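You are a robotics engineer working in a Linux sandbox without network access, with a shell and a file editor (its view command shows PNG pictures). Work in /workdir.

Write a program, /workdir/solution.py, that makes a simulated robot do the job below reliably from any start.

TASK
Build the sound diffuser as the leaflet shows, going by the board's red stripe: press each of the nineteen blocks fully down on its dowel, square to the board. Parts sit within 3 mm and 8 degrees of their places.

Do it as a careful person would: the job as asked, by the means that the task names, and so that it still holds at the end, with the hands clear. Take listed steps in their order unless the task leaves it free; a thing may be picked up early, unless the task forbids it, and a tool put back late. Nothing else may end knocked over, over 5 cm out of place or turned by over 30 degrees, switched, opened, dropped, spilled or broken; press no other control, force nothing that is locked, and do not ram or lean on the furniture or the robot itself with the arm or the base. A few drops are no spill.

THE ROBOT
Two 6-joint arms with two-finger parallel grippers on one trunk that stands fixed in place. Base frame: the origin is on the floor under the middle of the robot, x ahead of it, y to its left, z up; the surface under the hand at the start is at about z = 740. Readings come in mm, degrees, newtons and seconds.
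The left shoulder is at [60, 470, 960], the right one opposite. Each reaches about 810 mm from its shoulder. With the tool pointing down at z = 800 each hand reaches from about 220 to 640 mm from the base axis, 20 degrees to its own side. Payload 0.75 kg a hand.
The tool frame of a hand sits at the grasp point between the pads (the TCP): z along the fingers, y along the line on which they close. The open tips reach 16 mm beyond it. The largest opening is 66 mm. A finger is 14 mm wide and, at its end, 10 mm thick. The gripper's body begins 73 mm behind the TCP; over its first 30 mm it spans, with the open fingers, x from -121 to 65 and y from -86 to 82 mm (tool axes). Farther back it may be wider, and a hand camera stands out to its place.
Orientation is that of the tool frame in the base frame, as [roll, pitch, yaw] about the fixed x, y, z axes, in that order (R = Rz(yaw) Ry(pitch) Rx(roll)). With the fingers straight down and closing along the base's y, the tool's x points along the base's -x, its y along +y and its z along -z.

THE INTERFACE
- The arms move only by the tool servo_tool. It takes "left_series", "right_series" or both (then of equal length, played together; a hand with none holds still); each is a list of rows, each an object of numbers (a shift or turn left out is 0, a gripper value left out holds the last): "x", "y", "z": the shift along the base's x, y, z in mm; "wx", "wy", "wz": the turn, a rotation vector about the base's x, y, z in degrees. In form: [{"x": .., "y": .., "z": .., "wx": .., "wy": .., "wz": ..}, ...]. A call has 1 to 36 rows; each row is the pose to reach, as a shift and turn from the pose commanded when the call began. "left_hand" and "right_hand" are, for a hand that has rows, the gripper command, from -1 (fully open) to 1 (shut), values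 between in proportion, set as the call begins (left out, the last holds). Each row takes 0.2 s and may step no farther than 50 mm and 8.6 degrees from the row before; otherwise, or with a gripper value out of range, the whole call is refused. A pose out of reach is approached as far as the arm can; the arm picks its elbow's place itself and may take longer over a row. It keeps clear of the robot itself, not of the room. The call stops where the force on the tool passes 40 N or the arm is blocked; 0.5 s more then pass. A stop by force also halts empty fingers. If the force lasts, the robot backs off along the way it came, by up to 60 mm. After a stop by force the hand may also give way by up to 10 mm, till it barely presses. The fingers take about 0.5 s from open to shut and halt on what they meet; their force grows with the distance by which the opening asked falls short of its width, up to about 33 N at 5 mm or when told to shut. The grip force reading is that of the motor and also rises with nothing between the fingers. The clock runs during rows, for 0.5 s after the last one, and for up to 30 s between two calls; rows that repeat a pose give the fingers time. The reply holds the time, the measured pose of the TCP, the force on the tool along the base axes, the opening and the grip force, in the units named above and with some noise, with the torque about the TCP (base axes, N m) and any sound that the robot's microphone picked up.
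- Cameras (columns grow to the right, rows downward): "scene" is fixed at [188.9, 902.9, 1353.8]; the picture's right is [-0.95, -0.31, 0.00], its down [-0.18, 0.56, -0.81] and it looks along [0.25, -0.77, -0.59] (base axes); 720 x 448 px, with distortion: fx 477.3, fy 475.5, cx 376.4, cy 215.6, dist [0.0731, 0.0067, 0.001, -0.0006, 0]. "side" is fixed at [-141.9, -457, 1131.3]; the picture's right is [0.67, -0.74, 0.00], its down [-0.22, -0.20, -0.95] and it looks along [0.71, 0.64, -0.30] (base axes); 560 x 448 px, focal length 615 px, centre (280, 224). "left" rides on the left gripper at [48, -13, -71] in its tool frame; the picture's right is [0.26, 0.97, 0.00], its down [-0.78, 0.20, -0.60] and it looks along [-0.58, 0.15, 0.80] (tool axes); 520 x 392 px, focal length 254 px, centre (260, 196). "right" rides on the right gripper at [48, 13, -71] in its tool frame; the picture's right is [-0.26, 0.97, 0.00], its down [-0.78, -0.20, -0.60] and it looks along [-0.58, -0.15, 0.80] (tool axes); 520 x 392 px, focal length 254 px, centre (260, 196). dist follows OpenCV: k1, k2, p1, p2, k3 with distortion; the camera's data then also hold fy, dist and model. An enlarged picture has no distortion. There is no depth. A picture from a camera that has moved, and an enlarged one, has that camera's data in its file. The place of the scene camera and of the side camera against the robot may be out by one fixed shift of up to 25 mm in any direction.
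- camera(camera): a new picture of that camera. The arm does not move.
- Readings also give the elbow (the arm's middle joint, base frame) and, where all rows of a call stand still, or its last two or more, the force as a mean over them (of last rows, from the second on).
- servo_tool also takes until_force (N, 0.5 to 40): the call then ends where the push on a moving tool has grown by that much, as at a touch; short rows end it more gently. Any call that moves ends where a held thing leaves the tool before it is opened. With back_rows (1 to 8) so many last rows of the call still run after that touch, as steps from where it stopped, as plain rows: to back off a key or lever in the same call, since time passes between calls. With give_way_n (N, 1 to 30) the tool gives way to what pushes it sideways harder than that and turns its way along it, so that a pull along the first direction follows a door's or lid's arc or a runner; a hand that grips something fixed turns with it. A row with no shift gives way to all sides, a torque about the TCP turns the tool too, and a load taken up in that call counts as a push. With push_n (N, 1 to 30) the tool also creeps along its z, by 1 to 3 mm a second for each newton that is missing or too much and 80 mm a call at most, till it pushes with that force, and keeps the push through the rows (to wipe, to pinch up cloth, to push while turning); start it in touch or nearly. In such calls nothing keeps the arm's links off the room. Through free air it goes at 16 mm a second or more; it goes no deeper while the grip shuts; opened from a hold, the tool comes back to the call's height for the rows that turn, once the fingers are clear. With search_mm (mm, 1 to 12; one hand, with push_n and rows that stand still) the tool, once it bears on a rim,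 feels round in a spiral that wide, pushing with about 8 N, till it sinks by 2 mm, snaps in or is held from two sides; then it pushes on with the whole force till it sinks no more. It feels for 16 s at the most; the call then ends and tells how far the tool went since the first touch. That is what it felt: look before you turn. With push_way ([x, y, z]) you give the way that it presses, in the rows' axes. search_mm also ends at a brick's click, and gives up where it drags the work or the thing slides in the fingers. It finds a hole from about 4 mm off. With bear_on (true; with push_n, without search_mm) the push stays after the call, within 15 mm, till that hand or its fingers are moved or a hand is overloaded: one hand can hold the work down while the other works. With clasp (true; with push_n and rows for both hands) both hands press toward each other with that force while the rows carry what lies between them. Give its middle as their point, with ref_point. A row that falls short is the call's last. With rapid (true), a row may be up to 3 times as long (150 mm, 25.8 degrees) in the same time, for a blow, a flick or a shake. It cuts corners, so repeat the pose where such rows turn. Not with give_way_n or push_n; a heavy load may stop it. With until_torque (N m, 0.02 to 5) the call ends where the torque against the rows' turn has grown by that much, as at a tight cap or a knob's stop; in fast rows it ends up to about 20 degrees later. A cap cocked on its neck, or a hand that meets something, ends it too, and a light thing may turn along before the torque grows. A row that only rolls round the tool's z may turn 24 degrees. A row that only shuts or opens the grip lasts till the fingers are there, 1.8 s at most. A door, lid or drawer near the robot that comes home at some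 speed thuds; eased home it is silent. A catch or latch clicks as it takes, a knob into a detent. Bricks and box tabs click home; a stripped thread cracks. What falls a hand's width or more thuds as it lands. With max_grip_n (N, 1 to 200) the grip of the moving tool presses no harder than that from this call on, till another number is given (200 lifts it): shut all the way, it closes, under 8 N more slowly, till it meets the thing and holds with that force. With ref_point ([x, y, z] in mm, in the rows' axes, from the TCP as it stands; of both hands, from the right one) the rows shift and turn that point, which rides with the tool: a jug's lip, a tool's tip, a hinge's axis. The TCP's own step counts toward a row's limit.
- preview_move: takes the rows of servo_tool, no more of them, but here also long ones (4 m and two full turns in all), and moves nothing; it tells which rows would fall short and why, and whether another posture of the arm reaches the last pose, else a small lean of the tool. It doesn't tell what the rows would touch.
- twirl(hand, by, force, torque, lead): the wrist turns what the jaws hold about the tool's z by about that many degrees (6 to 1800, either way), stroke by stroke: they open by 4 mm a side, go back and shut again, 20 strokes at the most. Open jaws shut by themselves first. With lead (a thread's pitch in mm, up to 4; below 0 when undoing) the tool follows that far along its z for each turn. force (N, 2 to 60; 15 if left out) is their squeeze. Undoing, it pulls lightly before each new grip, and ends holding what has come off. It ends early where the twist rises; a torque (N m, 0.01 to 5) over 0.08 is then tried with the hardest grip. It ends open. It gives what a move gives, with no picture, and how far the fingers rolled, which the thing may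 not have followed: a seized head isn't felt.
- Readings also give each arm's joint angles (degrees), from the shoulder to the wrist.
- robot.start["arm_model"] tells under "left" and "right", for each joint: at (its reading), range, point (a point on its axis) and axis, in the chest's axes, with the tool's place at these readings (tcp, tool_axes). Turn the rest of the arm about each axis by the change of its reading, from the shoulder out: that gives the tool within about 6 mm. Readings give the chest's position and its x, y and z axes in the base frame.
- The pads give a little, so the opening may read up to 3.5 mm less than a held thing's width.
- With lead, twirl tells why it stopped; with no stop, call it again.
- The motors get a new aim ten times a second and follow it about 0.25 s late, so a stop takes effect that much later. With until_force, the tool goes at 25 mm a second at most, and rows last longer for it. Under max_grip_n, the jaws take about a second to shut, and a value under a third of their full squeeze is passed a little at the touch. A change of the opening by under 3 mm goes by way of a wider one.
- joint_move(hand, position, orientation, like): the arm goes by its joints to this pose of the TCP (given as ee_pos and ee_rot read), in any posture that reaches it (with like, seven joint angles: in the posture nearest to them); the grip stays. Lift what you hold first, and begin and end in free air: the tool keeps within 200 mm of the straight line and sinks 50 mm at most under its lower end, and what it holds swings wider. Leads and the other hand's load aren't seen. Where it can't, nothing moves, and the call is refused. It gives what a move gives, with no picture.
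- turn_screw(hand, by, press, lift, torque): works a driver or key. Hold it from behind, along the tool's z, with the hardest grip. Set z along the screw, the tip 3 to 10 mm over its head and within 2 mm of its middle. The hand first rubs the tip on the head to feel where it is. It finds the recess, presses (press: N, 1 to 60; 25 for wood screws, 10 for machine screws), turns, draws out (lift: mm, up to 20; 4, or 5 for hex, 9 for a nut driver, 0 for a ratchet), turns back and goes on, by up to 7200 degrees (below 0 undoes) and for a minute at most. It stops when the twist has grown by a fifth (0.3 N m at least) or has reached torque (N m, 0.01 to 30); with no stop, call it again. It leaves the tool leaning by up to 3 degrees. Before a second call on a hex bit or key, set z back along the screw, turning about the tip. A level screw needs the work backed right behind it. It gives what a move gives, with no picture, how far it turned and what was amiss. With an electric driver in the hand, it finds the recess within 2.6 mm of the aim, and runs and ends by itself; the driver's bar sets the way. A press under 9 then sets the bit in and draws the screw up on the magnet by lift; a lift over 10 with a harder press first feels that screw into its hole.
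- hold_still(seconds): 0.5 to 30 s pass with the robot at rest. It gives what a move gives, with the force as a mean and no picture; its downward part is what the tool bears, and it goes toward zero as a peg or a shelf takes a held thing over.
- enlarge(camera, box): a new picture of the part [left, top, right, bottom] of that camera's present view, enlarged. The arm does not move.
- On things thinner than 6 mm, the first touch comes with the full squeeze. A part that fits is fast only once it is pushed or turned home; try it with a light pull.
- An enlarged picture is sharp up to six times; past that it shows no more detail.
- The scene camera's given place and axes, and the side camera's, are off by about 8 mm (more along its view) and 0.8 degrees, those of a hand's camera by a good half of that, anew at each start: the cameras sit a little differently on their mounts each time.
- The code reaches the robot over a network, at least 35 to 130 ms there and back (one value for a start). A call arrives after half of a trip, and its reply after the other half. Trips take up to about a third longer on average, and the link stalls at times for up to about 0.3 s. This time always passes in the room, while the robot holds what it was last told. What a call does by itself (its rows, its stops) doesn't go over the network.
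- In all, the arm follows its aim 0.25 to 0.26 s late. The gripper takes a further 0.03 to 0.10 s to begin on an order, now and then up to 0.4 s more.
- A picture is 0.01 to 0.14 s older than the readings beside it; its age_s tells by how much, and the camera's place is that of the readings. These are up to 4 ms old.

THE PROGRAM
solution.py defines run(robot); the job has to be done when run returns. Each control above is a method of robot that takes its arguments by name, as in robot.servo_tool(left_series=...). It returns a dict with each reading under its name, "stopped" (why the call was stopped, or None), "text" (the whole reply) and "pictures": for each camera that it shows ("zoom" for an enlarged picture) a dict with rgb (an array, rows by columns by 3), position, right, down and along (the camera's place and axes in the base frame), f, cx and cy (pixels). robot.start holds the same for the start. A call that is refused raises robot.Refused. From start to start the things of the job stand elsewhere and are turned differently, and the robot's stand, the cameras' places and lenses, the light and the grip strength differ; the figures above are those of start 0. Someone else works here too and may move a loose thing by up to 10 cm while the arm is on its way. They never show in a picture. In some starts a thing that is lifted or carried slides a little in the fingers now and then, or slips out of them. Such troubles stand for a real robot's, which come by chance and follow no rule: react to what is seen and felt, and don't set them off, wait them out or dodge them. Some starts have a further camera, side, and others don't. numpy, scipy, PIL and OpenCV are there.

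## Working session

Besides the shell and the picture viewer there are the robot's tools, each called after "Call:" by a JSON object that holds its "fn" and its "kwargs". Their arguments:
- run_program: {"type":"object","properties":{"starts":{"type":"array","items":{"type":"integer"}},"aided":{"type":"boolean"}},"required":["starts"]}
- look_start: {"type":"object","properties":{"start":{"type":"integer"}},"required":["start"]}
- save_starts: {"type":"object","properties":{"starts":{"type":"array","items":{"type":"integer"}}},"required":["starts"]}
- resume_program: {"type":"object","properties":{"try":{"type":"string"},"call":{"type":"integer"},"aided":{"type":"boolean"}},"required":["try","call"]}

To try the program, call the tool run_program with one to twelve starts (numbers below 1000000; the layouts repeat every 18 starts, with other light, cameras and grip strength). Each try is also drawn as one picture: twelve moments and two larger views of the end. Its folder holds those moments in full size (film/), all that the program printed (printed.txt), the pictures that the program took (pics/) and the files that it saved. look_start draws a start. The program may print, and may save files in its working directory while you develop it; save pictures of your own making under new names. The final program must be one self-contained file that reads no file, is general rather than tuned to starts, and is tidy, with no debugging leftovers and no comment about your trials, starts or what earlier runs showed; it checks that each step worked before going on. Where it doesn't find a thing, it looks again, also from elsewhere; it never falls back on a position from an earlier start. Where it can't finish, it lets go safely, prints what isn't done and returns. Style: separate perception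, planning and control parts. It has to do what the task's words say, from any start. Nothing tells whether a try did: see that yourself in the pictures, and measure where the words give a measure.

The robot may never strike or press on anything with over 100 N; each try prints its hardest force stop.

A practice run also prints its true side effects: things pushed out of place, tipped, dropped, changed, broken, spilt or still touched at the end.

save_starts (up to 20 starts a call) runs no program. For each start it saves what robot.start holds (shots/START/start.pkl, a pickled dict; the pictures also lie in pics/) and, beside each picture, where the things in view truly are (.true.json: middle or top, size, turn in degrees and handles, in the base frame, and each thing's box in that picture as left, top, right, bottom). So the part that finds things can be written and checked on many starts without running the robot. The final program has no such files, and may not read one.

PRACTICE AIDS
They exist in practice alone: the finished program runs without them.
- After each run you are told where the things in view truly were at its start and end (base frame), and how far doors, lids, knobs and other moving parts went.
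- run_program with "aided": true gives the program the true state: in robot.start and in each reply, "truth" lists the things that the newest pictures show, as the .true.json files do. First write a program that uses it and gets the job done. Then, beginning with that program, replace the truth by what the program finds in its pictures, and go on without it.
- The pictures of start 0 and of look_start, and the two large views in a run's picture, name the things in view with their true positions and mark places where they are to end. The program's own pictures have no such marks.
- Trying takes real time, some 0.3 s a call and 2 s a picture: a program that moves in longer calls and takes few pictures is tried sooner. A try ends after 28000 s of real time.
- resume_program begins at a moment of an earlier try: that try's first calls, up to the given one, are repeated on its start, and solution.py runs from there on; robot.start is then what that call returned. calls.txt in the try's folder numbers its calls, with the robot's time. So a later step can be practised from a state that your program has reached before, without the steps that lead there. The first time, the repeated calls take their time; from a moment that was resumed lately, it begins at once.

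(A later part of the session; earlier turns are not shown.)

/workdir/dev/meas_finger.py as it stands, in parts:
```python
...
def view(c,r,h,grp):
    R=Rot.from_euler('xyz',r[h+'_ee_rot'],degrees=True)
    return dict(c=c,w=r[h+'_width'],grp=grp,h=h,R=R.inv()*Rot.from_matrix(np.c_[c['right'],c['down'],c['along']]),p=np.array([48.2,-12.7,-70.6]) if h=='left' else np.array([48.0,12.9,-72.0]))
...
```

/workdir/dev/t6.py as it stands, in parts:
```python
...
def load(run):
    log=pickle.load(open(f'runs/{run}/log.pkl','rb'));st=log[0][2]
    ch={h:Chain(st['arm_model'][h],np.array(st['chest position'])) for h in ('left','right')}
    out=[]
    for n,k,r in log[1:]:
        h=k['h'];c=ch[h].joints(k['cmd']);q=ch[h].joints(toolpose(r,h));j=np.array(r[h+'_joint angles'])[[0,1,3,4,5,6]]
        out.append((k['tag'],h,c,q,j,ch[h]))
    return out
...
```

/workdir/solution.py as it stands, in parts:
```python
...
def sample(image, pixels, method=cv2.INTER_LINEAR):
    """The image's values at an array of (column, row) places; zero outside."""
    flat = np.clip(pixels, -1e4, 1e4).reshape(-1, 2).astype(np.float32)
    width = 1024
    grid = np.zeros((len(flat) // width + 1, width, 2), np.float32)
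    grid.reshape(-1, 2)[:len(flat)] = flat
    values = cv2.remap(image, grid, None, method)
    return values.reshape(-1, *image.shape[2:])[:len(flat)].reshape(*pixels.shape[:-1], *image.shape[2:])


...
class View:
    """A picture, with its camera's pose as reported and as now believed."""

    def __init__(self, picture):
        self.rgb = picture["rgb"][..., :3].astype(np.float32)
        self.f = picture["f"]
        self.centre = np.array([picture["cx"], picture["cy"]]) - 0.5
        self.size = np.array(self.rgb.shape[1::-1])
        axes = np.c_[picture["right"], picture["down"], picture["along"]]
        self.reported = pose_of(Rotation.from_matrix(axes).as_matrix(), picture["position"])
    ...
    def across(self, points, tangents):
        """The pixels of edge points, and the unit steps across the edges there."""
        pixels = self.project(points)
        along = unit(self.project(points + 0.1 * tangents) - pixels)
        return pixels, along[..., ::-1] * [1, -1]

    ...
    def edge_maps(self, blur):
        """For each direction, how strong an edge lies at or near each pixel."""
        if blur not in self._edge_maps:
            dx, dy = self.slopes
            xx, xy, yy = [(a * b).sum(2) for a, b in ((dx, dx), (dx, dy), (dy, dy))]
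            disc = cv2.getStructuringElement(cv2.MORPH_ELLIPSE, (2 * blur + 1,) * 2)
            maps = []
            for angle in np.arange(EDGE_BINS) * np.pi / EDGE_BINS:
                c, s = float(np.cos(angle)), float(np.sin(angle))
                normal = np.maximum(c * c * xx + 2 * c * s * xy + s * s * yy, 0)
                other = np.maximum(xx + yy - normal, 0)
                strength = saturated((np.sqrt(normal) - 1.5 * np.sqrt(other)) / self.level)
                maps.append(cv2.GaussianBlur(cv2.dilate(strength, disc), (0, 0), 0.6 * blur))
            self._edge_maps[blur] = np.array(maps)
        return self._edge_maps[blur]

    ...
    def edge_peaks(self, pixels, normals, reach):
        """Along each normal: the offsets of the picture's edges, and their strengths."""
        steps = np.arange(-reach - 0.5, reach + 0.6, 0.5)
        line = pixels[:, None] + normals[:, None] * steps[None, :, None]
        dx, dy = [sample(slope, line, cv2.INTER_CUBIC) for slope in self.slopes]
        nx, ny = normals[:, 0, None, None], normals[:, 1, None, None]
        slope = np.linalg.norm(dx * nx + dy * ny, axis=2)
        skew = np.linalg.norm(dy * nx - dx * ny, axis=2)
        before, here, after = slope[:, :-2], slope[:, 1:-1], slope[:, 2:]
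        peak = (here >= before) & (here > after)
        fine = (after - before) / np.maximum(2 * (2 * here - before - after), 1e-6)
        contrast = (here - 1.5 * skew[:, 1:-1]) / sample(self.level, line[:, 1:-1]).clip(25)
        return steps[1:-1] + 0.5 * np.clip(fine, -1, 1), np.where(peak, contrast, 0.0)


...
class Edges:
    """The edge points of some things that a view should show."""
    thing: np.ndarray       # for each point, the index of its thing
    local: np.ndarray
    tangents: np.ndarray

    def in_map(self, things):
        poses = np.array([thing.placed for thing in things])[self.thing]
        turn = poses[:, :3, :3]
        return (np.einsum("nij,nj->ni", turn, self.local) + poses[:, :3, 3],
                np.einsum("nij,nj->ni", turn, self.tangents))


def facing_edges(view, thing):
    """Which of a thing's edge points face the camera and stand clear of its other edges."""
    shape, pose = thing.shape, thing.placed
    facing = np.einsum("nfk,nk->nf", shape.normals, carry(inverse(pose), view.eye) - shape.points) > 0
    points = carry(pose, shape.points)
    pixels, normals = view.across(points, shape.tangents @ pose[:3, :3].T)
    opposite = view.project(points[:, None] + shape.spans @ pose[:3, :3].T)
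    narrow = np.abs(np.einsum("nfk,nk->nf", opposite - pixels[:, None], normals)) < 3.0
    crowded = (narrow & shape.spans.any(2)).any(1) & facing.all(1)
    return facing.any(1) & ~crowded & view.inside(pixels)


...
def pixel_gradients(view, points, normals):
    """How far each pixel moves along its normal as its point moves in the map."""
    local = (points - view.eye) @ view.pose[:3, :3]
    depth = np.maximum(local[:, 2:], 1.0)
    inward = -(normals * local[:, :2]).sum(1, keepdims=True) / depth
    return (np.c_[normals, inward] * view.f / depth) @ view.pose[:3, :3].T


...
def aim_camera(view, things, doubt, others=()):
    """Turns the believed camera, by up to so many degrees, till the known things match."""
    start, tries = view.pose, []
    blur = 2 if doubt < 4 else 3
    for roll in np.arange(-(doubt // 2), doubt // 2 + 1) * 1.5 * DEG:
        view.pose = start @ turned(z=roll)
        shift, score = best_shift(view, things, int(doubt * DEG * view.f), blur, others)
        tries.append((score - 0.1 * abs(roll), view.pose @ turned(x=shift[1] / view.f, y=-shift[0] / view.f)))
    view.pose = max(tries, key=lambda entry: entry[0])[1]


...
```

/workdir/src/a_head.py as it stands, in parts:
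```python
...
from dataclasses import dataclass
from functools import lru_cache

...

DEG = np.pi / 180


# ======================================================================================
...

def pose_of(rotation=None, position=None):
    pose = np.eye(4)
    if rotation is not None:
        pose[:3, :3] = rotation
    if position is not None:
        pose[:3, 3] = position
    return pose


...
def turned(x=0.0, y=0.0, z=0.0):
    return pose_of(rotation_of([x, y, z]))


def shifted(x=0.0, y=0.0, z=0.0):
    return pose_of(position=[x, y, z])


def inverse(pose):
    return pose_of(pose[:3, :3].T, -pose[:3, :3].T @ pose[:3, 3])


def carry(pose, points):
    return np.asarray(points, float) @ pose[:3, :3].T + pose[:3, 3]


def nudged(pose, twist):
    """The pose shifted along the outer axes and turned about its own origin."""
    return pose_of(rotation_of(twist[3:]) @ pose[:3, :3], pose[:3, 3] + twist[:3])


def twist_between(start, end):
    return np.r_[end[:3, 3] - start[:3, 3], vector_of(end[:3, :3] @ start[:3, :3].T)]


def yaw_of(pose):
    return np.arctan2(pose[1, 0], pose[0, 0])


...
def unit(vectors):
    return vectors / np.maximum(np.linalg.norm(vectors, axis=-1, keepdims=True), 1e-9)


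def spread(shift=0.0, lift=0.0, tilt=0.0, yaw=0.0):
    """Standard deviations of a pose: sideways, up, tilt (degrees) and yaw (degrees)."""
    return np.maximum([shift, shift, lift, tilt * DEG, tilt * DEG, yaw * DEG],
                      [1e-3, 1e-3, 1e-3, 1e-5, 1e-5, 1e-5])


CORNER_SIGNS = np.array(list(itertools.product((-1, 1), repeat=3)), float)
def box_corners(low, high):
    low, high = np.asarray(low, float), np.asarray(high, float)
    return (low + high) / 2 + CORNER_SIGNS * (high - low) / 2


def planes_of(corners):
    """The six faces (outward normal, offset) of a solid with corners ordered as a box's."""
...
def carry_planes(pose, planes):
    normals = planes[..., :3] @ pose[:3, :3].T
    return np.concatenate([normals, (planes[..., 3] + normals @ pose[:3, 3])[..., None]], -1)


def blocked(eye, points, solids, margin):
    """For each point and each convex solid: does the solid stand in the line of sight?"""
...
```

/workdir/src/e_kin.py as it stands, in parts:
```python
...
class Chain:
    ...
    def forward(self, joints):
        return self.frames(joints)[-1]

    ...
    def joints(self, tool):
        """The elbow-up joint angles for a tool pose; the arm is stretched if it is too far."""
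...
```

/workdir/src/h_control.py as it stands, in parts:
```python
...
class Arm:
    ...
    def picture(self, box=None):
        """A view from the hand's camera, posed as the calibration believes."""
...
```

```bash
cd /workdir && mkdir -p old && cp -r src old/src1 && python3 - <<'E'
import re
s=open('src/a_head.py').read()
s=s.replace("from functools import lru_cache","from functools import cached_property, lru_cache")
s=s.replace("DEG = np.pi / 180\n","DEG = np.pi / 180\nQUARTER = np.pi / 2\n")
s+='''

def gap_between(points, boxes):
    """The least distance from the points to the boxes; negative where one is inside."""
    if len(boxes) == 0:
        return np.inf
    beyond = (points @ boxes[..., :3].reshape(-1, 3).T).reshape(len(points), -1, 6) - boxes[..., 3]
    outside = np.sqrt((np.maximum(beyond, 0) ** 2).sum(2))
    return float((outside + np.minimum(beyond.max(2), 0)).min())


def grid_of(xs, ys, height):
    """Points on a level plane, as an array of len(ys) x len(xs) x 3."""
    return np.stack(np.meshgrid(xs, ys, [float(height)]), -1)[:, :, 0]
'''
open('src/a_head.py','w').write(s)
E
cat > src/b_shapes.py <<'E'


# ======================================================================================
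# Shapes of the kit and of the hand
# ======================================================================================

TABLE_Z = 740.0
SIDE = 34.0
HEIGHTS = {"white": 25.0, "yellow": 50.0, "blue": 75.0, "black": 100.0}   # the leaflet's order
COUNTS = {"white": 5, "yellow": 5, "blue": 5, "black": 4}

BOARD_HALF = np.array([100.0, 104.0])     # the stripe lies along the board's -y edge
BOARD_TOP = 18.0
STRIPE_HALF, STRIPE_Y = np.array([60.0, 5.0]), -96.5
PITCH, GRID_Y = 36.0, 4.0
DOWEL_RADIUS, DOWEL_LENGTH = 4.0, 13.0
CELLS = tuple(itertools.product(range(-2, 3), repeat=2))

CARD_HALF_WIDTH, CARD_HEIGHT, CARD_LEAN = 210.5, 305.0, 60 * DEG
PRINT_MIDDLE, PRINT_SCALE = np.array([129.2, 65.2]), 0.5    # the card's view from above

TIP_Z = 16.0
FULL_OPENING = 66.0


def cell_centre(cell):
    """A cell is (column, row), both from -2 to 2; row -2 lies at the stripe."""
    return np.array([cell[0] * PITCH, cell[1] * PITCH + GRID_Y])


def seat_pose(cell, colour):
    """Where a block of that colour sits on the board when it is fully down."""
    return shifted(*cell_centre(cell), BOARD_TOP + HEIGHTS[colour] / 2)


@dataclass
class Shape:
    """Points on a thing's edges, and the boxes that it is made of."""
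    points: np.ndarray      # N x 3
    tangents: np.ndarray    # N x 3
    normals: np.ndarray     # N x 2 x 3: the two faces that meet there
    spans: np.ndarray       # N x 2 x 3: the way across each of these faces
    owner: np.ndarray       # N: the box that each point lies on
    corners: np.ndarray     # M x 8 x 3

    def __post_init__(self):
        self.solids = np.array([planes_of(box) for box in self.corners])


def box_edges(low, high, spacing):
    """Rows of (point, tangent, normals, spans, owner) along the twelve edges of a box."""
    low, high = np.asarray(low, float), np.asarray(high, float)
    size, axes, rows = high - low, np.eye(3), []
    for along, a, b in ((0, 1, 2), (1, 2, 0), (2, 0, 1)):
        count = max(2, int(round(size[along] / spacing)))
        for sa, sb, k in itertools.product((-1, 1), (-1, 1), range(count)):
            step = (k + 1) / (count + 1) - 0.5
            point = (low + high) / 2 + size * (axes[along] * step + (axes[a] * sa + axes[b] * sb) / 2)
            rows.append((point, axes[along], [axes[a] * sa, axes[b] * sb],
                         [-axes[b] * sb * size, -axes[a] * sa * size], 0))
    return rows


def drawn_edges(line, height, spacing, owner=0):
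    """Such rows along a line that is drawn on the top of a box."""
    rows = []
    for start, end in zip(line, line[1:]):
        start, end = np.r_[start, height], np.r_[end, height]
        count = max(1, int(np.linalg.norm(end - start) / spacing))
        rows += [(start + (end - start) * (k + 0.5) / count, unit(end - start),
                  [(0, 0, 1.0)] * 2, np.zeros((2, 3)), owner) for k in range(count)]
    return rows


def rectangle(middle, half):
    """A closed line whose last side is the one at -y."""
    return middle + np.array([(1, -1), (1, 1), (-1, 1), (-1, -1), (1, -1)]) * half


def shape_of(rows, boxes):
    return Shape(*map(np.array, zip(*rows)), np.array([box_corners(*box) for box in boxes]))


@lru_cache(maxsize=None)
def board_shape(bare_dowels=()):
    """The board with its stripe, and with dowels in the given cells."""
    slab = [*-BOARD_HALF, 0], [*BOARD_HALF, BOARD_TOP]
    rows = box_edges(*slab, 6.0) + drawn_edges(rectangle((0, STRIPE_Y), STRIPE_HALF)[:4], BOARD_TOP, 5.0)
    boxes, top = [slab], BOARD_TOP + DOWEL_LENGTH
    angles = np.arange(11) * np.pi / 5
    for cell in bare_dowels:
        middle = cell_centre(cell)
        rim = middle + DOWEL_RADIUS * np.c_[np.cos(angles), np.sin(angles)]
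        rows += drawn_edges(rim, top - 0.5, 5.0, len(boxes))
        boxes.append(([*middle - DOWEL_RADIUS, BOARD_TOP], [*middle + DOWEL_RADIUS, top]))
    return shape_of(rows, boxes)


@lru_cache(maxsize=None)
def leaflet_shape():
    """The card about the middle of its lower edge: x to the reader's right, y up the page."""
    half = np.array([CARD_HALF_WIDTH, CARD_HEIGHT / 2])
    rows = drawn_edges(rectangle((0, half[1]), half), 0.0, 16.0)
    rows += drawn_edges(rectangle(PRINT_MIDDLE, BOARD_HALF * PRINT_SCALE), 0.0, 6.0)
    return shape_of(rows, [([-half[0], 0, -2], [half[0], CARD_HEIGHT, 0])])


def block_half(colour):
    return np.array([SIDE, SIDE, HEIGHTS[colour]]) / 2


@lru_cache(maxsize=None)
def block_shape(colour):
    """A block about its middle, with the hole facing -z."""
    box = -block_half(colour), block_half(colour)
    return shape_of(box_edges(*box, 3.8), [box])


def blade_section(depth):
    """A finger's half width and its inner and outer face, that far behind the tip."""
    return 5.06 + 0.25 * depth, 0.48 + 0.05 * depth, 1.97 + 0.31 * depth


def finger_solids(opening):
    """What the fingers hide from the hand's camera, in the tool frame."""
    pieces = []
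    for side in (-1, 1):
        blade = []
        for sx, sy, sz in CORNER_SIGNS:
            depth = 0.0 if sz > 0 else 85.0
            half, inner, outer = blade_section(depth)
            blade.append([sx * half, opening / 2 + (outer if sy > 0 else inner), TIP_Z - depth])
        root = box_corners([-27, opening / 2 + 2, -80], [27, opening / 2 + 27, -42])
        pieces += [np.array(blade) * [1, side, 1], root * [1, side, 1]]
    return np.array([planes_of(piece) for piece in pieces])


def finger_outline(opening):
    """The fingers' outline as their camera sees it: points, tangents and the way inward."""
    def far(depth, side):
        half, inner, _ = blade_section(depth)
        return np.array([-half, side * (opening / 2 + inner), TIP_Z - depth])

    def near(depth, side):
        half, _, outer = blade_section(depth)
        return np.array([half, side * (opening / 2 + outer), TIP_Z - depth])

    rows = []
    for side in (-1, 1):
        for depth in np.arange(1.5, 36.0):
            rows.append((far(depth, side), unit(far(1, side) - far(0, side)), (1, 0, 0)))
            rows.append((near(depth, side), unit(near(1, side) - near(0, side)), (-1, 0, 0)))
        for share in np.linspace(-0.7, 0.7, 8):
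            rows.append((far(0, side) * [share, 1, 1], (1, 0, 0), (0, 0, -1)))
    return [np.array(column, float) for column in zip(*rows)]


def box_skin(low, high, spacing):
    """Points all over the surface of a box."""
    lines = [np.linspace(a, b, int((b - a) / spacing) + 2) for a, b in zip(low, high)]
    points = np.array(list(itertools.product(*lines)))
    return points[(np.isclose(points, low) | np.isclose(points, high)).any(1)]


@lru_cache(maxsize=None)
def hand_skin(opening):
    """Points on the outside of the hand, in the tool frame."""
    finger = []
    for depth in np.arange(0.0, 58.0, 6.0):
        half, _, outer = blade_section(depth)
        finger += [(x, opening / 2 + y, TIP_Z - depth)
                   for x in np.linspace(-1, 1, 5) * max(half, 7) for y in (0, max(outer, 7))]
    finger = np.r_[finger, box_skin([-27, opening / 2 + 2, -73], [27, opening / 2 + 27, -42], 14)]
    rail = box_skin([-27, -86, -100], [27, 86, -73], 16)
    camera = box_skin([27, -34, -110], [67, 34, -64], 18)
    bracket = box_skin([-121, -40, -125], [-27, 40, -80], 20)
    wrist = box_skin([-45, -45, -230], [45, 45, -100], 35)
    return np.concatenate([finger, finger * [1, -1, 1], rail, camera, bracket, wrist])


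class Thing:
    """A rigid thing. Its pose is given in its parent's frame, or else in the map's."""

    size = 6    # numbers in a correction of its pose

    def __init__(self, shape, pose, colour=None, parent=None):
        self.shape, self.pose, self.colour, self.parent = shape, pose, colour, parent

    def adjust(self, twist):
        self.pose = nudged(self.pose, twist)

    @property
    def placed(self):
        """The pose in the map."""
        return self.pose if self.parent is None else self.parent.pose @ self.pose

    @property
    def middle(self):
        return self.placed[:3, 3]

    @property
    def corners(self):
        return carry(self.placed, self.shape.corners[0])

    @property
    def solids(self):
        return carry_planes(self.placed, self.shape.solids)


def new_block(colour, pose, parent=None):
    return Thing(block_shape(colour), pose, colour, parent)


def top_face(block):
    """Sixteen points spread over the face of a block that looks up."""
    pose, half = block.placed, block_half(block.colour)
    up = np.abs(pose[2, :3]).argmax()
    points = np.insert(np.array(list(itertools.product(np.linspace(-0.7, 0.7, 4), repeat=2))),
                       up, np.sign(pose[2, up]), axis=1)
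    return carry(pose, points * half)
E
cat > src/c_percept.py <<'E'


# ======================================================================================
# Perception: pictures, and fitting shapes to their edges
# ======================================================================================

EDGE_CONTRAST = 0.06
EDGE_BINS = 12
NO_SOLIDS = np.zeros((0, 6, 4))


def sample(image, pixels, method=cv2.INTER_LINEAR):
    """The image's values at an array of (column, row) places; zero outside."""
    flat = np.clip(pixels, -1e4, 1e4).reshape(-1, 2).astype(np.float32)
    width = 1024
    grid = np.zeros((len(flat) // width + 1, width, 2), np.float32)
    grid.reshape(-1, 2)[:len(flat)] = flat
    values = cv2.remap(image, grid, None, method).reshape(-1, *image.shape[2:])
    return values[:len(flat)].reshape(*pixels.shape[:-1], *image.shape[2:])


def saturated(contrast):
    contrast = np.maximum(contrast, 0)
    return contrast ** 2 / (contrast ** 2 + EDGE_CONTRAST ** 2)


def disc(radius):
    return cv2.getStructuringElement(cv2.MORPH_ELLIPSE, (2 * radius + 1,) * 2)


class View:
    """A picture, with its camera's pose as reported and as now believed."""

    def __init__(self, picture):
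        self.rgb = picture["rgb"][..., :3].astype(np.float32)
        self.f = picture["f"]
        self.centre = np.array([picture["cx"], picture["cy"]]) - 0.5
        self.size = np.array(self.rgb.shape[1::-1])
        axes = np.c_[picture["right"], picture["down"], picture["along"]]
        self.reported = pose_of(Rotation.from_matrix(axes).as_matrix(), picture["position"])
        self.pose = self.reported
        self.riders = NO_SOLIDS      # solids that ride with the camera, in its own frame
        self.grey = None             # the table's colour as this camera sees it
        self.smooth = cv2.GaussianBlur(self.rgb, (0, 0), 0.7)
        self.slopes = [cv2.Scharr(self.smooth, cv2.CV_32F, 1 - k, k) / 32 for k in (0, 1)]
        self.level = cv2.GaussianBlur(self.rgb.max(2), (0, 0), 4.0) + 25
        self._edge_maps = {}

    @property
    def eye(self):
        return self.pose[:3, 3]

    def project(self, points):
        local = (points - self.eye) @ self.pose[:3, :3]
        return local[..., :2] / np.maximum(local[..., 2:], 1.0) * self.f + self.centre

    def inside(self, pixels, border=3):
        return ((pixels > border) & (pixels < self.size - 1 - border)).all(-1)

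    def across(self, points, tangents):
        """The pixels of edge points, and the unit steps across the edges there."""
        pixels = self.project(points)
        along = unit(self.project(points + 0.1 * tangents) - pixels)
        return pixels, along[..., ::-1] * [1, -1]

    def shows(self, points, things=()):
        """Which points lie in the picture with nothing in front of them."""
        solids = np.concatenate([carry_planes(self.pose, self.riders)] + [t.solids for t in things])
        hidden = blocked(self.eye, points + 3 * unit(self.eye - points), solids, 0.0).any(1)
        return self.inside(self.project(points)) & ~hidden

    @cached_property
    def past_riders(self):
        """A mask of the pixels that the fingers and their load leave free."""
        grid = np.stack(np.meshgrid(*[np.arange(0, n, 4) + 1.5 for n in self.size]), -1)
        rays = np.c_[(grid.reshape(-1, 2) - self.centre) / self.f, np.ones(grid.size // 2)] * 400
        free = ~blocked(np.zeros(3), rays, self.riders, 1.5).any(1).reshape(grid.shape[:2])
        return cv2.resize(free.astype(np.float32), tuple(map(int, self.size)))

    def past(self, things):
        """A mask of the pixels that neither the riders nor these things cover."""
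        mask = self.past_riders.copy()
        for thing in things:
            pixels = self.project(thing.corners)
            if np.abs(pixels).max() < 3000:
                cv2.fillConvexPoly(mask, cv2.convexHull(np.round(pixels).astype(np.int32)), 0.0)
        return mask

    @cached_property
    def colours(self):
        """A mask for each colour of the kit, and one for the bare table."""
        tint = cv2.GaussianBlur(self.smooth, (0, 0), 0.8) / self.grey.astype(np.float32)
        red, green, blue = np.maximum(tint, 0.02).transpose(2, 0, 1)
        light, green, blue = tint.max(2), green / red, blue / red
        width = int(min(60 * self.f / max(self.eye[2] - TABLE_Z - 25, 50), 200))
        around = cv2.morphologyEx(np.maximum(light, 0.8), cv2.MORPH_OPEN, np.ones((width, width), np.uint8))
        masks = {
            "white": (light > 1.1 * around) & (blue > 0.78) & (blue < 0.99),
            "yellow": (blue < 0.43) & (green > 0.58) & (light > 0.35),
            "blue": (blue > 1.4) & (light > 0.25),
            "black": (light < 0.68) & (blue > 0.72) & (blue < 1.35),
            "red": (green < 0.52) & (light > 0.45),
            "brown": (blue > 0.38) & (blue < 0.7) & (green > 0.6) & (green < 0.82),
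            "table": (light > 0.55) & (light < 1.4) & (blue > 0.91) & (blue < 1.12) & (green > 0.94),
        }
        return {name: mask.astype(np.float32) for name, mask in masks.items()}

    def edge_maps(self, blur):
        """For each direction, how strong an edge lies at or near each pixel."""
        if blur not in self._edge_maps:
            dx, dy = self.slopes
            xx, xy, yy = [(a * b).sum(2) for a, b in ((dx, dx), (dx, dy), (dy, dy))]
            maps = []
            for angle in np.arange(EDGE_BINS) * np.pi / EDGE_BINS:
                c, s = float(np.cos(angle)), float(np.sin(angle))
                normal = np.maximum(c * c * xx + 2 * c * s * xy + s * s * yy, 0)
                other = np.maximum(xx + yy - normal, 0)
                strength = saturated((np.sqrt(normal) - 1.5 * np.sqrt(other)) / self.level)
                maps.append(cv2.GaussianBlur(cv2.dilate(strength, disc(blur)), (0, 0), 0.6 * blur))
            self._edge_maps[blur] = np.array(maps)
        return self._edge_maps[blur]

    def edge_strength(self, pixels, normals, blur):
        bins = np.round(np.arctan2(normals[..., 1], normals[..., 0]) / np.pi * EDGE_BINS).astype(int)
        at = np.clip(np.round(pixels), 0, self.size - 1).astype(int)
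        return self.edge_maps(blur)[bins % EDGE_BINS, at[..., 1], at[..., 0]]

    def edge_peaks(self, pixels, normals, reach):
        """Along each normal: the offsets of the picture's edges, and their strengths."""
        steps = np.arange(-reach - 0.5, reach + 0.6, 0.5)
        line = pixels[:, None] + normals[:, None] * steps[None, :, None]
        dx, dy = [sample(slope, line, cv2.INTER_CUBIC) for slope in self.slopes]
        nx, ny = normals[:, 0, None, None], normals[:, 1, None, None]
        slope = np.linalg.norm(dx * nx + dy * ny, axis=2)
        skew = np.linalg.norm(dy * nx - dx * ny, axis=2)
        before, here, after = slope[:, :-2], slope[:, 1:-1], slope[:, 2:]
        peak = (here >= before) & (here > after)
        fine = (after - before) / np.maximum(2 * (2 * here - before - after), 1e-6)
        contrast = (here - 1.5 * skew[:, 1:-1]) / sample(self.level, line[:, 1:-1]).clip(25)
        return steps[1:-1] + 0.5 * np.clip(fine, -1, 1), np.where(peak, contrast, 0.0)


@dataclass
class Edges:
    """The edge points of some things that a view should show."""
    thing: np.ndarray       # for each point, the index of its thing
    local: np.ndarray
    tangents: np.ndarray

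    def in_map(self, things):
        poses = np.array([thing.placed for thing in things])[self.thing]
        turn = poses[:, :3, :3]
        return (np.einsum("nij,nj->ni", turn, self.local) + poses[:, :3, 3],
                np.einsum("nij,nj->ni", turn, self.tangents))


def facing_edges(view, thing):
    """Which of a thing's edge points face the camera and stand clear of its other edges."""
    shape, pose = thing.shape, thing.placed
    facing = np.einsum("nfk,nk->nf", shape.normals, carry(inverse(pose), view.eye) - shape.points) > 0
    points = carry(pose, shape.points)
    pixels, normals = view.across(points, shape.tangents @ pose[:3, :3].T)
    opposite = view.project(points[:, None] + shape.spans @ pose[:3, :3].T)
    narrow = np.abs(np.einsum("nfk,nk->nf", opposite - pixels[:, None], normals)) < 3.0
    crowded = (narrow & shape.spans.any(2)).any(1) & facing.all(1)
    return facing.any(1) & ~crowded


def visible_edges(view, things, others=(), framed=True):
    """Unless framed, neither the picture's border nor the riders hide anything."""
    solids = [thing.solids for thing in (*things, *others)]
    first = np.cumsum([0] + [len(group) for group in solids])
    solids = np.concatenate(solids + [carry_planes(view.pose, view.riders)] * framed)
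    index, local, tangents = [], [], []
    for k, thing in enumerate(things):
        points = carry(thing.placed, thing.shape.points)
        chosen = np.flatnonzero(facing_edges(view, thing) & (view.inside(view.project(points)) | (not framed)))
        near = points[chosen] + 2.5 * unit(view.eye - points[chosen])
        hidden = blocked(view.eye, near, solids, 0.6)
        hidden[np.arange(len(chosen)), first[k] + thing.shape.owner[chosen]] = False
        chosen = chosen[~hidden.any(1)]
        index.append(np.full(len(chosen), k))
        local.append(thing.shape.points[chosen])
        tangents.append(thing.shape.tangents[chosen])
    return Edges(*map(np.concatenate, (index, local, tangents)))


def pixel_gradients(view, points, normals):
    """How far each pixel moves along its normal as its point moves in the map."""
    local = (points - view.eye) @ view.pose[:3, :3]
    depth = np.maximum(local[:, 2:], 1.0)
    inward = -(normals * local[:, :2]).sum(1, keepdims=True) / depth
    return (np.c_[normals, inward] * view.f / depth) @ view.pose[:3, :3].T


def twist_columns(gradients, points, origin):
    return np.c_[gradients, np.cross(points - origin, gradients)]


def edge_jacobian(view, things, edges, points, normals):
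    gradients = pixel_gradients(view, points, normals)
    matrix = np.zeros((len(points), 6 + 6 * len(things)))
    matrix[:, :6] = -twist_columns(gradients, points, view.eye)
    for k, thing in enumerate(things):
        mine = edges.thing == k
        columns = twist_columns(gradients[mine], points[mine], thing.middle)
        if thing.parent is not None:
            columns = columns @ np.kron(np.eye(2), thing.parent.pose[:3, :3])
            if thing.parent in things:
                p = things.index(thing.parent)
                matrix[mine, 6 * p + 6:6 * p + 12] = twist_columns(
                    gradients[mine], points[mine], thing.parent.middle)
        matrix[mine, 6 * k + 6:6 * k + 12] = columns
    return matrix


@dataclass
class Fit:
    """How well a fit came out: for each thing, the edge points sought and found."""
    sought: dict
    found: dict
    step: np.ndarray            # the camera's twist from its prior pose, then each thing's
    covariance: np.ndarray

    def count(self, *things):
        return sum(self.sought.get(thing, 0) for thing in things)

    def share(self, *things):
        return sum(self.found.get(thing, 0) for thing in things) / max(self.count(*things), 1)


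def refine(view, things, covariance, others=(), reaches=(7, 4, 2), priors=None):
    """Moves the camera and the things, as far as the covariance allows, till their edges match."""
    def from_priors():
        poses = [view.pose] + [thing.pose for thing in things]
        return np.concatenate([twist_between(prior, now) for prior, now in zip(priors, poses)])

    priors = priors or [view.pose] + [thing.pose for thing in things]
    firmness = np.linalg.inv(covariance)
    for reach in reaches:
        edges = visible_edges(view, things, others)
        start, normals = view.across(*edges.in_map(things))
        offsets, contrasts = view.edge_peaks(start, normals, reach)
        appeal = saturated(contrasts) * np.sqrt(np.clip(contrasts, 0, 0.25))
        rows = np.arange(len(start))
        for width in np.geomspace(reach * 0.7, max(reach * 0.3, 0.7), 4):
            points, _ = edges.in_map(things)
            gaps = offsets - ((view.project(points) - start) * normals).sum(1)[:, None]
            best = (appeal * np.exp(-0.5 * (gaps / width) ** 2)).argmax(1)
            gap, strength = gaps[rows, best], saturated(contrasts[rows, best])
            weight = np.sqrt(strength) / (1 + (gap / width) ** 2) / (0.7 * width)
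            matrix = edge_jacobian(view, things, edges, points, normals) * weight[:, None]
            normal = matrix.T @ matrix + firmness
            step = np.linalg.solve(normal, matrix.T @ (gap * weight) - firmness @ from_priors())
            view.pose = nudged(view.pose, step[:6])
            for thing, twist in zip(things, step[6:].reshape(-1, 6)):
                thing.adjust(twist)
    hits = (np.abs(gap) < 1.0) * np.minimum(2 * strength, 1)
    return Fit(dict(zip(things, np.bincount(edges.thing, minlength=len(things)))),
               dict(zip(things, np.bincount(edges.thing, hits, minlength=len(things)))),
               from_priors(), np.linalg.inv(normal))


def refine_one(view, thing, sigma, others=(), reaches=(5, 3, 2), camera_sigma=spread()):
    return refine(view, [thing], np.diag(np.r_[camera_sigma, sigma] ** 2), others, reaches)


def best_shift(view, things, reach, blur):
    """The shift in pixels that lays the things best on their edges and colours, and its score."""
    edges = visible_edges(view, things)
    if len(edges.thing) == 0:
        return np.zeros(2), 0.0
    pixels, normals = view.across(*edges.in_map(things))
    thinning = len(pixels) // 300 + 1
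    steps = np.arange(-(reach // blur), reach // blur + 1) * blur
    shifts = np.stack(np.meshgrid(steps, steps), -1).reshape(-1, 1, 2)
    scores = view.edge_strength(pixels[::thinning] + shifts, normals[::thinning], blur).mean(1)
    faces = [(thing.colour, top_face(thing)) for thing in things if thing.colour]
    matches = [sample(view.colours[colour], view.project(face[::3]) + shifts).mean(1)
               for colour, face in faces if view.shows(face, things).mean() > 0.7]
    scores += np.sum(matches, 0) / (len(matches) + 4)
    scores *= 1 - 0.1 * (shifts[:, 0] ** 2).sum(1) / reach ** 2
    return shifts[scores.argmax(), 0], scores.max()


def aim_camera(view, things, doubt):
    """Turns the believed camera, by up to so many degrees, till the known things match."""
    start, tries = view.pose, []
    blur = 2 if doubt < 4 else 3
    for roll in np.arange(-(doubt // 2), doubt // 2 + 1) * 1.5 * DEG:
        view.pose = start @ turned(z=roll)
        shift, score = best_shift(view, things, int(doubt * DEG * view.f), blur)
        tries.append((score - 0.1 * abs(roll), view.pose @ turned(x=shift[1] / view.f, y=-shift[0] / view.f)))
    view.pose = max(tries, key=lambda entry: entry[0])[1]


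def search(view, things, turns, places, blur, free):
    """Gives the first thing the turn and the place at which the things' edges match best."""
    root, middle, best = things[0], places.mean(0), (0.0, things[0].pose)
    for turn in turns:
        root.pose = shifted(*middle) @ turn
        points, tangents = visible_edges(view, things, framed=False).in_map(things)
        thinning = len(points) // 110 + 1
        pixels, normals = view.across(points[::thinning] + (places - middle)[:, None], tangents[::thinning])
        seen = sample(free, pixels) > 0.5
        scores = (view.edge_strength(pixels, normals, blur) * seen).sum(1)
        scores /= np.maximum(seen.sum(1), 0.6 * seen.shape[1] + 1)
        if scores.max() > best[0]:
            best = scores.max(), shifted(*places[scores.argmax()]) @ turn
    score, root.pose = best
    return score


def calibrate_mount(view, nominal, opening):
    """The camera's true pose in the tool frame, from the outline of the fingers, and its merit."""
    points, tangents, inward = finger_outline(opening)
    brightness = cv2.GaussianBlur(np.clip(view.rgb.max(2), 30, 110), (0, 0), 1.5)
    believed, view.pose = view.pose, nominal
    steps = np.arange(-15, 15.1, 1.5)
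    shifts = np.array([s for s in itertools.product(steps, repeat=3) if np.linalg.norm(s) < 17])
    outer, inner = [sample(brightness, view.project(points + way * inward - shifts[:, None]))
                    for way in (-1.5, 1.5)]
    view.pose = nudged(nominal, np.r_[shifts[(outer - inner).mean(1).argmax()], 0, 0, 0])
    firmness = 1 / spread(5, 5, 0.4, 0.4)
    for reach in (6, 4, 3, 2, 2):
        pixels, normals = view.across(points, tangents)
        offsets, contrasts = view.edge_peaks(pixels, normals, reach)
        best = contrasts.argmax(1)
        gap, contrast = offsets[np.arange(len(best)), best], contrasts.max(1)
        weight = (contrast > 0.12) * view.inside(pixels) / (1 + (3 * gap / reach) ** 2) / (0.4 * reach)
        matrix = -twist_columns(pixel_gradients(view, points, normals), points, view.eye) * weight[:, None]
        pull = twist_between(view.pose, nominal) * firmness ** 2
        step = np.linalg.solve(matrix.T @ matrix + np.diag(firmness ** 2), matrix.T @ (gap * weight) + pull)
        view.pose = nudged(view.pose, step)
    mount, view.pose = view.pose, believed
    return mount, float(((contrast > 0.12) & (np.abs(gap) < 1.2)).mean())
E
cat > src/d_find.py <<'E'


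# ======================================================================================
# Perception: finding the kit and reading the leaflet
# ======================================================================================

STEP = 2.5
WORK_X, WORK_Y = np.arange(200.0, 780.0, STEP), np.arange(-480.0, 780.0, STEP)
ON_TABLE = spread(0, 0.15, 0.1, 0)
STANDING, LYING = np.eye(4), turned(y=QUARTER)


def yaw_turns(first, last, step, lie=STANDING):
    """A lie turned about the vertical; the three numbers are in degrees."""
    return [turned(z=yaw * DEG) @ lie for yaw in np.arange(first, last, step)]


def table_grey(view):
    """The middling colour of what is grey in the middle of the work area."""
    pixels = view.project(grid_of(np.arange(320, 600, 8), np.arange(-250, 550, 8), TABLE_Z))
    colours = sample(view.smooth, pixels)[sample(view.past_riders, pixels) > 0.9]
    return np.median(colours[np.ptp(colours, axis=1) < 0.35 * colours.max(1)], axis=0)


def patches(view, mask, height, width):
    """Lays a mask on a level; gives the places of its patches that are so wide, nearest first."""
    grid = grid_of(WORK_X, WORK_Y, height)
    fill = cv2.blur(sample(mask, view.project(grid)), (int(width / STEP),) * 2)
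    steep = np.linalg.norm(grid[..., :2] - view.eye[:2], axis=2) < 1.8 * (view.eye[2] - height)
    count, labels = cv2.connectedComponents(((fill > 0.88) & steep).astype(np.uint8))
    groups = [grid[labels == k] for k in range(1, count)]
    return sorted(groups, key=lambda places: np.linalg.norm(places.mean(0) - view.eye))


def find_board(view, camera_sigma):
    """The board, by its red stripe. The believed camera is levelled on it."""
    believed = view.pose
    for places in patches(view, view.colours["red"] * view.past_riders, TABLE_Z + BOARD_TOP, 5):
        middle = places.mean(0)
        way = np.linalg.svd(places - middle, full_matrices=False)[2][0]
        if not 50 < np.ptp(places @ way) < 150:
            continue
        poses = [shifted(*middle) @ turned(z=np.arctan2(*way[1::-1] * sign)) @ shifted(y=-STRIPE_Y)
                 for sign in (-1, 1)]
        wood = grid_of(np.arange(-80, 81, 20), np.arange(-80, 81, 20), 0)
        pose = max(poses, key=lambda p: sample(view.colours["brown"], view.project(carry(p, wood))).sum())
        board, yaw = Thing(board_shape(), pose), yaw_of(pose) / DEG
        near = carry(pose, grid_of(np.arange(-40, 41, 2.5), np.arange(-9, 10, 3), -BOARD_TOP)).reshape(-1, 3)
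        search(view, [board], yaw_turns(yaw - 6, yaw + 7, 2), near, 4, view.past_riders)
        fit = refine_one(view, board, ON_TABLE + spread(50, yaw=20), (), (14, 9, 5, 3, 2), camera_sigma)
        if fit.count(board) > 60 and fit.share(board) > 0.65:
            return board
        view.pose = believed
    return None


def follow_board(view, board, seated, others):
    """Finds a board that has been shifted, with all that sits on it; tells whether it did."""
    before, things = board.pose, [board] + seated
    yaw, steps = yaw_of(before) / DEG, np.arange(-120, 121, 5.0)
    near = (board.middle + grid_of(steps, steps, 0)).reshape(-1, 3)
    for turns, blur in ((yaw_turns(yaw - 30, yaw + 31, 3), 5), (None, 2)):
        if turns is None:
            turns = [turn @ pose_of(board.pose[:3, :3]) for turn in yaw_turns(-3, 3.1, 1)]
            near = (board.middle + grid_of(steps / 15, steps / 15, 0)[::3, ::3]).reshape(-1, 3)
        search(view, things, turns, near, blur, view.past(others))
    sigmas = np.concatenate([spread(), ON_TABLE + spread(8, yaw=4)] + [spread()] * len(seated))
    fit = refine(view, things, np.diag(sigmas ** 2), others)
    if fit.count(*things) > 80 and fit.share(*things) > 0.65:
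        return True
    board.pose = before
    return False


def find_leaflet(view, board, others):
    """The card that stands near the board and faces the robot."""
    lean = turned(x=CARD_LEAN)
    card = Thing(leaflet_shape(), lean)
    places = grid_of(np.arange(90, 330, 7), np.arange(-220, 221, 7), 1).reshape(-1, 3) + board.middle
    panel = [*PRINT_MIDDLE, 0] + grid_of(np.arange(-40, 41, 20), np.arange(-40, 41, 20), 0).reshape(-1, 3)
    free = view.past(others)
    printed = free * sum(view.colours[name] for name in ("yellow", "blue", "brown"))
    tries = []
    for turn in yaw_turns(-126, -53, 4, lean):
        likely = places[sample(printed, view.project(places[:, None] + carry(turn, panel))).mean(1) > 0.4]
        if len(likely):
            tries.append((search(view, [card], [turn], likely, 4, free), card.pose))
    for _, card.pose in sorted(tries, key=lambda entry: -entry[0])[:3]:
        fit = refine_one(view, card, spread(10, 1, 0.7, 4), others, (8, 5, 3, 2))
        if fit.count(card) > 70 and fit.share(card) > 0.72:
            return card
    return None


def colour_share(view, block, others):
    """How much of a block's top is in sight, and how much of that has the block's colour."""
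    face = top_face(block)
    seen = view.shows(face, others)
    return seen.mean(), sample(view.colours[block.colour], view.project(face))[seen].sum() / max(seen.sum(), 1)


def stands_free(block, others):
    core = carry(block.placed, box_skin(3 - block_half(block.colour), block_half(block.colour) - 3, 12))
    return gap_between(core, np.concatenate([NO_SOLIDS] + [thing.solids for thing in others])) > 0


def block_merit(view, block, others):
    """Fits a supposed block; gives the share of its edges that are there, or 0 if it is unlikely."""
    fit = refine_one(view, block, ON_TABLE + spread(4, yaw=6), others)
    whole = facing_edges(view, block).sum()
    seen, coloured = colour_share(view, block, others)
    likely = fit.count(block) > 0.55 * whole and seen > 0.6 and coloured > 0.8 and stands_free(block, others)
    return fit.share(block) * likely


def find_blocks(view, colour, lie, known):
    """Blocks of one colour that rest on the table in one lie and are not known yet."""
    height = np.abs(lie[2, :3]) @ block_half(colour)
    turns = yaw_turns(0, 90 if lie is STANDING else 180, 6, lie)
    blur = 2 if view.eye[2] - TABLE_Z > 250 else 3
    found, tried = [], [np.full(3, np.inf)]
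    while True:
        others = known + found
        free = view.past([thing for thing in others if thing.colour])
        count = len(tried)
        for places in patches(view, view.colours[colour] * free, TABLE_Z + 2 * height, 18):
            places = places - [0, 0, height]
            places = places[np.linalg.norm(places[:, None] - tried, axis=2).min(1) > 14]
            if not 3 < len(places) < 1500:
                continue
            block = new_block(colour, lie)
            if search(view, [block], turns, places[::len(places) // 500 + 1], blur, free) < 0.5:
                tried += list(places[::4])
                continue
            tried.append(block.middle)
            if block_merit(view, block, others) > 0.68:
                found.append(block)
                break
        if len(tried) == count or len(tried) > 1500:
            return found


def fit_load(view, mount, load):
    """Finds how a block lies in the fingers, also if it has slid; gives the share that matches."""
    believed, view.pose, before = view.pose, mount, load.pose
    sigma = np.array([3, 1, 4, 1.5 * DEG, 4 * DEG, 1.5 * DEG])
    tries = [(refine_one(view, load, sigma, (), (9, 5, 3, 2)).share(load), load.pose)]
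    if tries[0][0] < 0.85:
        slides = np.array([(x, 0, z) for x in np.arange(-14, 14.1, 1.0) for z in np.arange(-14, 24, 1.5)])
        for pitch in np.arange(-40, 41, 4) * DEG:
            pose = turned(y=pitch) @ before
            score = search(view, [load], [pose_of(pose[:3, :3])], pose[:3, 3] + slides, 3, view.past_riders)
            tries.append((score, load.pose))
        starts, tries = sorted(tries[1:], key=lambda entry: -entry[0])[:3], tries[:1]
        for _, load.pose in starts:
            tries.append((refine_one(view, load, sigma).share(load) - 0.05, load.pose))
    share, load.pose = max(tries, key=lambda entry: entry[0])
    view.pose = believed
    return share


def printed_colour(tint):
    """The colour of a square on the card, given as a share of the paper's; None for bare board."""
    light, blue = tint.max(), tint[2] / tint[0]
    if blue > 1.45:
        return "blue"
    if light > 0.6:
        return "yellow" if blue < 0.6 else "white"
    return None if blue < 0.76 else "black"


def plan_points(card, points):
    """Where points of the board's plane lie in the card's view from above."""
    flat = PRINT_MIDDLE + PRINT_SCALE * np.asarray(points, float)
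    return carry(card.pose, np.c_[flat, np.zeros(len(flat))])


def read_plan(view, card, others):
    """The colour for each cell, as the card's view from above shows it; None if unreadable."""
    def colour_at(points, turn=np.eye(2)):
        points = plan_points(card, np.asarray(points) @ turn.T)
        colours = sample(view.smooth, view.project(points))[view.shows(points, others)]
        return np.median(colours, axis=0) if 2 * len(colours) >= len(points) else np.full(3, np.nan)

    paper = colour_at([(x, y) for x in (-120, 120) for y in range(-90, 91, 20)])
    turns = [turned(z=k * QUARTER)[:2, :2] for k in range(4)]
    stripes = np.array([colour_at([(x, STRIPE_Y) for x in range(-50, 51, 10)], turn) for turn in turns])
    patch = np.array(list(itertools.product((-7, 0, 7), repeat=2)))
    turn = turns[np.nan_to_num(stripes[:, 0] / stripes[:, 1]).argmax()]
    tints = np.array([colour_at(cell_centre(cell) + patch, turn) for cell in CELLS]) / paper
    if np.isnan(tints).any() or np.isnan(stripes).any():
        return None
    plan = {cell: colour for cell, colour in zip(CELLS, map(printed_colour, tints)) if colour}
    return plan if all(list(plan.values()).count(c) == n for c, n in COUNTS.items()) else None
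E
rm src/d_calib.py; mv src/e_kin.py src/f_kin.py
cat > src/e_map.py <<'E'


# ======================================================================================
# Perception: the map, and where the hands truly are in it
# ======================================================================================

class Calibration:
    """Where a tool truly is for given joint readings.

    The unknowns are the zero of each joint, the offsets of the tool and of the shoulder,
    and a small rest that holds only near the posture of the last picture.
    """

    REST = spread(0.6, 0.6, 0.15, 0.15)
    PRIOR = np.r_[np.array([1, 1, 1, 2.5, 2.5, 4]) * DEG, spread(4, 4, 0.6, 0.6), spread(4, 4, 0.4, 0.4), REST]
    size = len(PRIOR)

    def __init__(self, chain):
        self.chain = chain
        self.errors = np.zeros(self.size)
        self.last_joints = np.zeros(6)

    def adjust(self, step):
        self.errors = self.errors + step

    def _ends(self, errors):
        shoulder = shifted(*self.chain.shoulder)
        return nudged(shoulder, errors[12:18]) @ inverse(shoulder), nudged(np.eye(4), errors[6:12])

    def tool(self, joints, errors=None):
        errors = self.errors if errors is None else errors
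        base, offset = self._ends(errors)
        return nudged(base @ self.chain.forward(joints + errors[:6]) @ offset, errors[18:])

    def reading_for(self, tool):
        """The joint readings at which the tool truly has this pose."""
        base, offset = self._ends(self.errors)
        return self.chain.joints(inverse(base) @ nudged(tool, -self.errors[18:]) @ inverse(offset)) - self.errors[:6]

    def slopes(self, joints, mount):
        """The camera's twist for a small change of each unknown."""
        here = self.tool(joints) @ mount
        return np.array([twist_between(here, self.tool(joints, self.errors + step) @ mount) / 1e-4
                         for step in np.eye(self.size) * 1e-4]).T

    def fade(self, joints):
        """Forgets the rest as far as the arm has moved; gives what is kept and the new doubt."""
        kept = np.exp(-0.1 - np.linalg.norm(joints - self.last_joints) / (30 * DEG))
        self.last_joints = joints
        scale = np.r_[np.ones(18), np.full(6, kept)]
        self.errors = self.errors * scale
        drift = np.r_[np.full(6, 0.01 * DEG), spread(0.03, 0.03, 0.005, 0.005), spread(0.03, 0.03)]
        return scale, np.r_[drift, self.REST * np.sqrt(1 - kept ** 2)]


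class Belief:
    """One covariance for the poses of all things and the calibrations of both arms."""

    def __init__(self):
        self.members, self.covariance = [], np.zeros((0, 0))

    def rows(self, *members):
        first = dict(zip(self.members, np.cumsum([0] + [member.size for member in self.members])))
        return np.array([first[member] + k for member in members for k in range(member.size)], int)

    def add(self, member, sigma):
        self.members.append(member)
        self.covariance = np.pad(self.covariance, (0, member.size))
        self.loosen(member, sigma)

    def drop(self, member):
        rows = self.rows(member)
        self.covariance = np.delete(np.delete(self.covariance, rows, 0), rows, 1)
        self.members.remove(member)

    def loosen(self, member, sigma, scale=1.0):
        rows = self.rows(member)
        self.covariance[rows] *= np.reshape(scale, (-1, 1))
        self.covariance[:, rows] *= scale
        self.covariance[rows, rows] += sigma ** 2

    def prior(self, calibration, slopes, things):
        """How the camera and the things hang on all unknowns, and their covariance."""
        matrix = np.zeros((6 + 6 * len(things), len(self.covariance)))
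        matrix[:6, self.rows(calibration)] = slopes
        matrix[np.arange(6, len(matrix)), self.rows(*things)] = 1
        return matrix, matrix @ self.covariance @ matrix.T

    def update(self, matrix, prior, fit):
        gain = np.linalg.solve(prior, matrix @ self.covariance).T
        step = gain @ fit.step
        self.covariance = self.covariance - gain @ (prior - fit.covariance) @ gain.T
        self.covariance = (self.covariance + self.covariance.T) / 2
        for member in self.members:
            member.adjust(step[self.rows(member)])


class World:
    """All that the pictures have shown."""

    UNKNOWN = ON_TABLE + spread(60, yaw=30)

    def __init__(self, calibrations):
        self.belief = Belief()
        for calibration in calibrations:
            self.belief.add(calibration, calibration.PRIOR)
        self.board = self.leaflet = self.plan = None
        self.loose, self.seated = [], {}
        self.fit = Fit({}, {}, None, None)      # of the last picture
        self.board_lost = False
        self.bare = np.zeros((len(WORK_Y), len(WORK_X)), bool)      # seen to be table
        self.strange = np.zeros_like(self.bare)                     # seen to be something else

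    @property
    def blocks(self):
        return self.loose + list(self.seated.values())

    @property
    def things(self):
        return [thing for thing in (self.board, self.leaflet) if thing] + self.blocks

    def lacking(self, colour):
        """How many blocks of a colour are neither on the table nor on the board."""
        return COUNTS[colour] - sum(block.colour == colour for block in self.blocks)

    def open_cells(self, colour):
        return [cell for cell in self.plan if self.plan[cell] == colour and cell not in self.seated]

    def confirms(self, *things, points=25):
        """Did the last picture show these things where they are believed to be?"""
        return self.fit.count(*things) >= points and self.fit.share(*things) > 0.6

    def set_plan(self, plan):
        self.plan = plan
        self._show_dowels()

    def _show_dowels(self):
        self.board.shape = board_shape(tuple(cell for cell in self.plan if cell not in self.seated))

    def add_loose(self, block, sigma=UNKNOWN):
        self.loose.append(block)
        self.belief.add(block, sigma)

    def add_seated(self, cell):
        self.seated[cell] = new_block(self.plan[cell], seat_pose(cell, self.plan[cell]), self.board)
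        self.belief.add(self.seated[cell], spread(0.7, 3, 1.5, 3))
        self._show_dowels()

    def remove(self, block):
        self.belief.drop(block)
        self.loose = [other for other in self.loose if other is not block]
        self.seated = {cell: other for cell, other in self.seated.items() if other is not block}
        if self.plan:
            self._show_dowels()

    def board_touched(self):
        self.belief.loosen(self.board, spread(1.5, yaw=0.7))

    def observe(self, view, calibration, joints, mount):
        """Takes in a picture from a hand's camera; tells whether it could be placed in the map."""
        scale, doubt = calibration.fade(joints)
        self.belief.loosen(calibration, doubt, scale)
        view.pose = anchor = calibration.tool(joints) @ mount
        slopes = calibration.slopes(joints, mount)
        self.fit = Fit({}, {}, None, None)
        if self.board is None:
            self.board = find_board(view, spread(8, 8, 3, 0.1))
            if self.board is None:
                return False
            self.belief.add(self.board, self.UNKNOWN)
        things = [t for t in self.things if view.inside(view.project(carry(t.placed, t.shape.points))).any()]
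        if self.board not in things:
            things.insert(0, self.board)
        for thing in things:
            self.belief.loosen(thing, spread(0.15, 0.2, 0.2, 0.4) if thing.parent else spread(0.3, yaw=0.25))
        priors = {thing: thing.pose for thing in self.things}

        def fitted(things, reaches):
            matrix, prior = self.belief.prior(calibration, slopes, things)
            others = [thing for thing in self.things if thing not in things]
            poses = [anchor] + [priors.setdefault(thing, thing.pose) for thing in things]
            return matrix, prior, refine(view, things, prior, others, reaches, poses)

        unsure = self._aim(view, things, self.belief.prior(calibration, slopes, things)[1])
        *_, fit = fitted(things, (11, 7, 4, 2) if unsure else (7, 4, 2))
        placed = not unsure or (fit.count(*things) > 60 and fit.share(*things) > 0.55)
        if placed:
            things = self._revise(view, things, fit, priors, anchor if not unsure else view.pose)
            matrix, prior, self.fit = fitted(things, (4, 2))
        for thing, pose in priors.items():
            thing.pose = pose
        if placed:
            self.belief.update(matrix, prior, self.fit)
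            calibration.errors[18:] += twist_between(calibration.tool(joints), view.pose @ inverse(mount))
            self._note_table(view)
        return placed

    @staticmethod
    def _aim(view, things, prior):
        """Searches for the camera's aim if it is in doubt against the things."""
        sigma = np.sqrt(np.diag(np.linalg.inv(np.linalg.inv(prior)[:6, :6])))
        doubt = 3 * (sigma[3:].max() + sigma[:3].max() / 300) / DEG
        if doubt > 1.8:
            aim_camera(view, things, min(doubt, 12))
        return doubt > 1.8

    def _revise(self, view, things, fit, priors, camera):
        """Follows things that have been moved and takes in new ones; gives those to be fitted."""
        weak = [t for t in things if t.parent is None and fit.count(t) >= 20 and fit.share(t) < 0.55]
        seated = list(self.seated.values())
        if fit.count(self.board, *seated) >= 30:
            self.board_lost = fit.share(self.board, *seated) < 0.5
        if self.board_lost:
            view.pose = camera
            for thing in [self.board] + seated:
                thing.pose = priors[thing]
            if follow_board(view, self.board, seated, self.loose):
                self.board_lost, priors[self.board] = False, self.board.pose
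                self.belief.loosen(self.board, self.UNKNOWN)
        weak = [thing for thing in weak if thing is not self.board]
        for thing in weak:
            thing.pose = priors[thing]
        fresh = self._discover(view, [thing for thing in self.things if thing not in weak])
        for block in [thing for thing in weak if thing.colour]:
            seen, coloured = colour_share(view, block, self.things)
            if (seen > 0.4 and coloured < 0.6) or not stands_free(block, fresh):
                self.remove(block)
        for block in fresh:
            self._take_in(block, fit)
        if self.leaflet is None:
            self.leaflet = find_leaflet(view, self.board, self.blocks)
            if self.leaflet:
                self.belief.add(self.leaflet, spread(60, 1, 0.7, 30))
                fresh.append(self.leaflet)
        left_out = weak + ([self.board] + seated) * self.board_lost
        return [thing for thing in things + fresh if thing in self.things and thing not in left_out]

    def _discover(self, view, known):
        fresh = []
        for colour in reversed(HEIGHTS):
            fresh += find_blocks(view, colour, STANDING, known + fresh)
        return fresh

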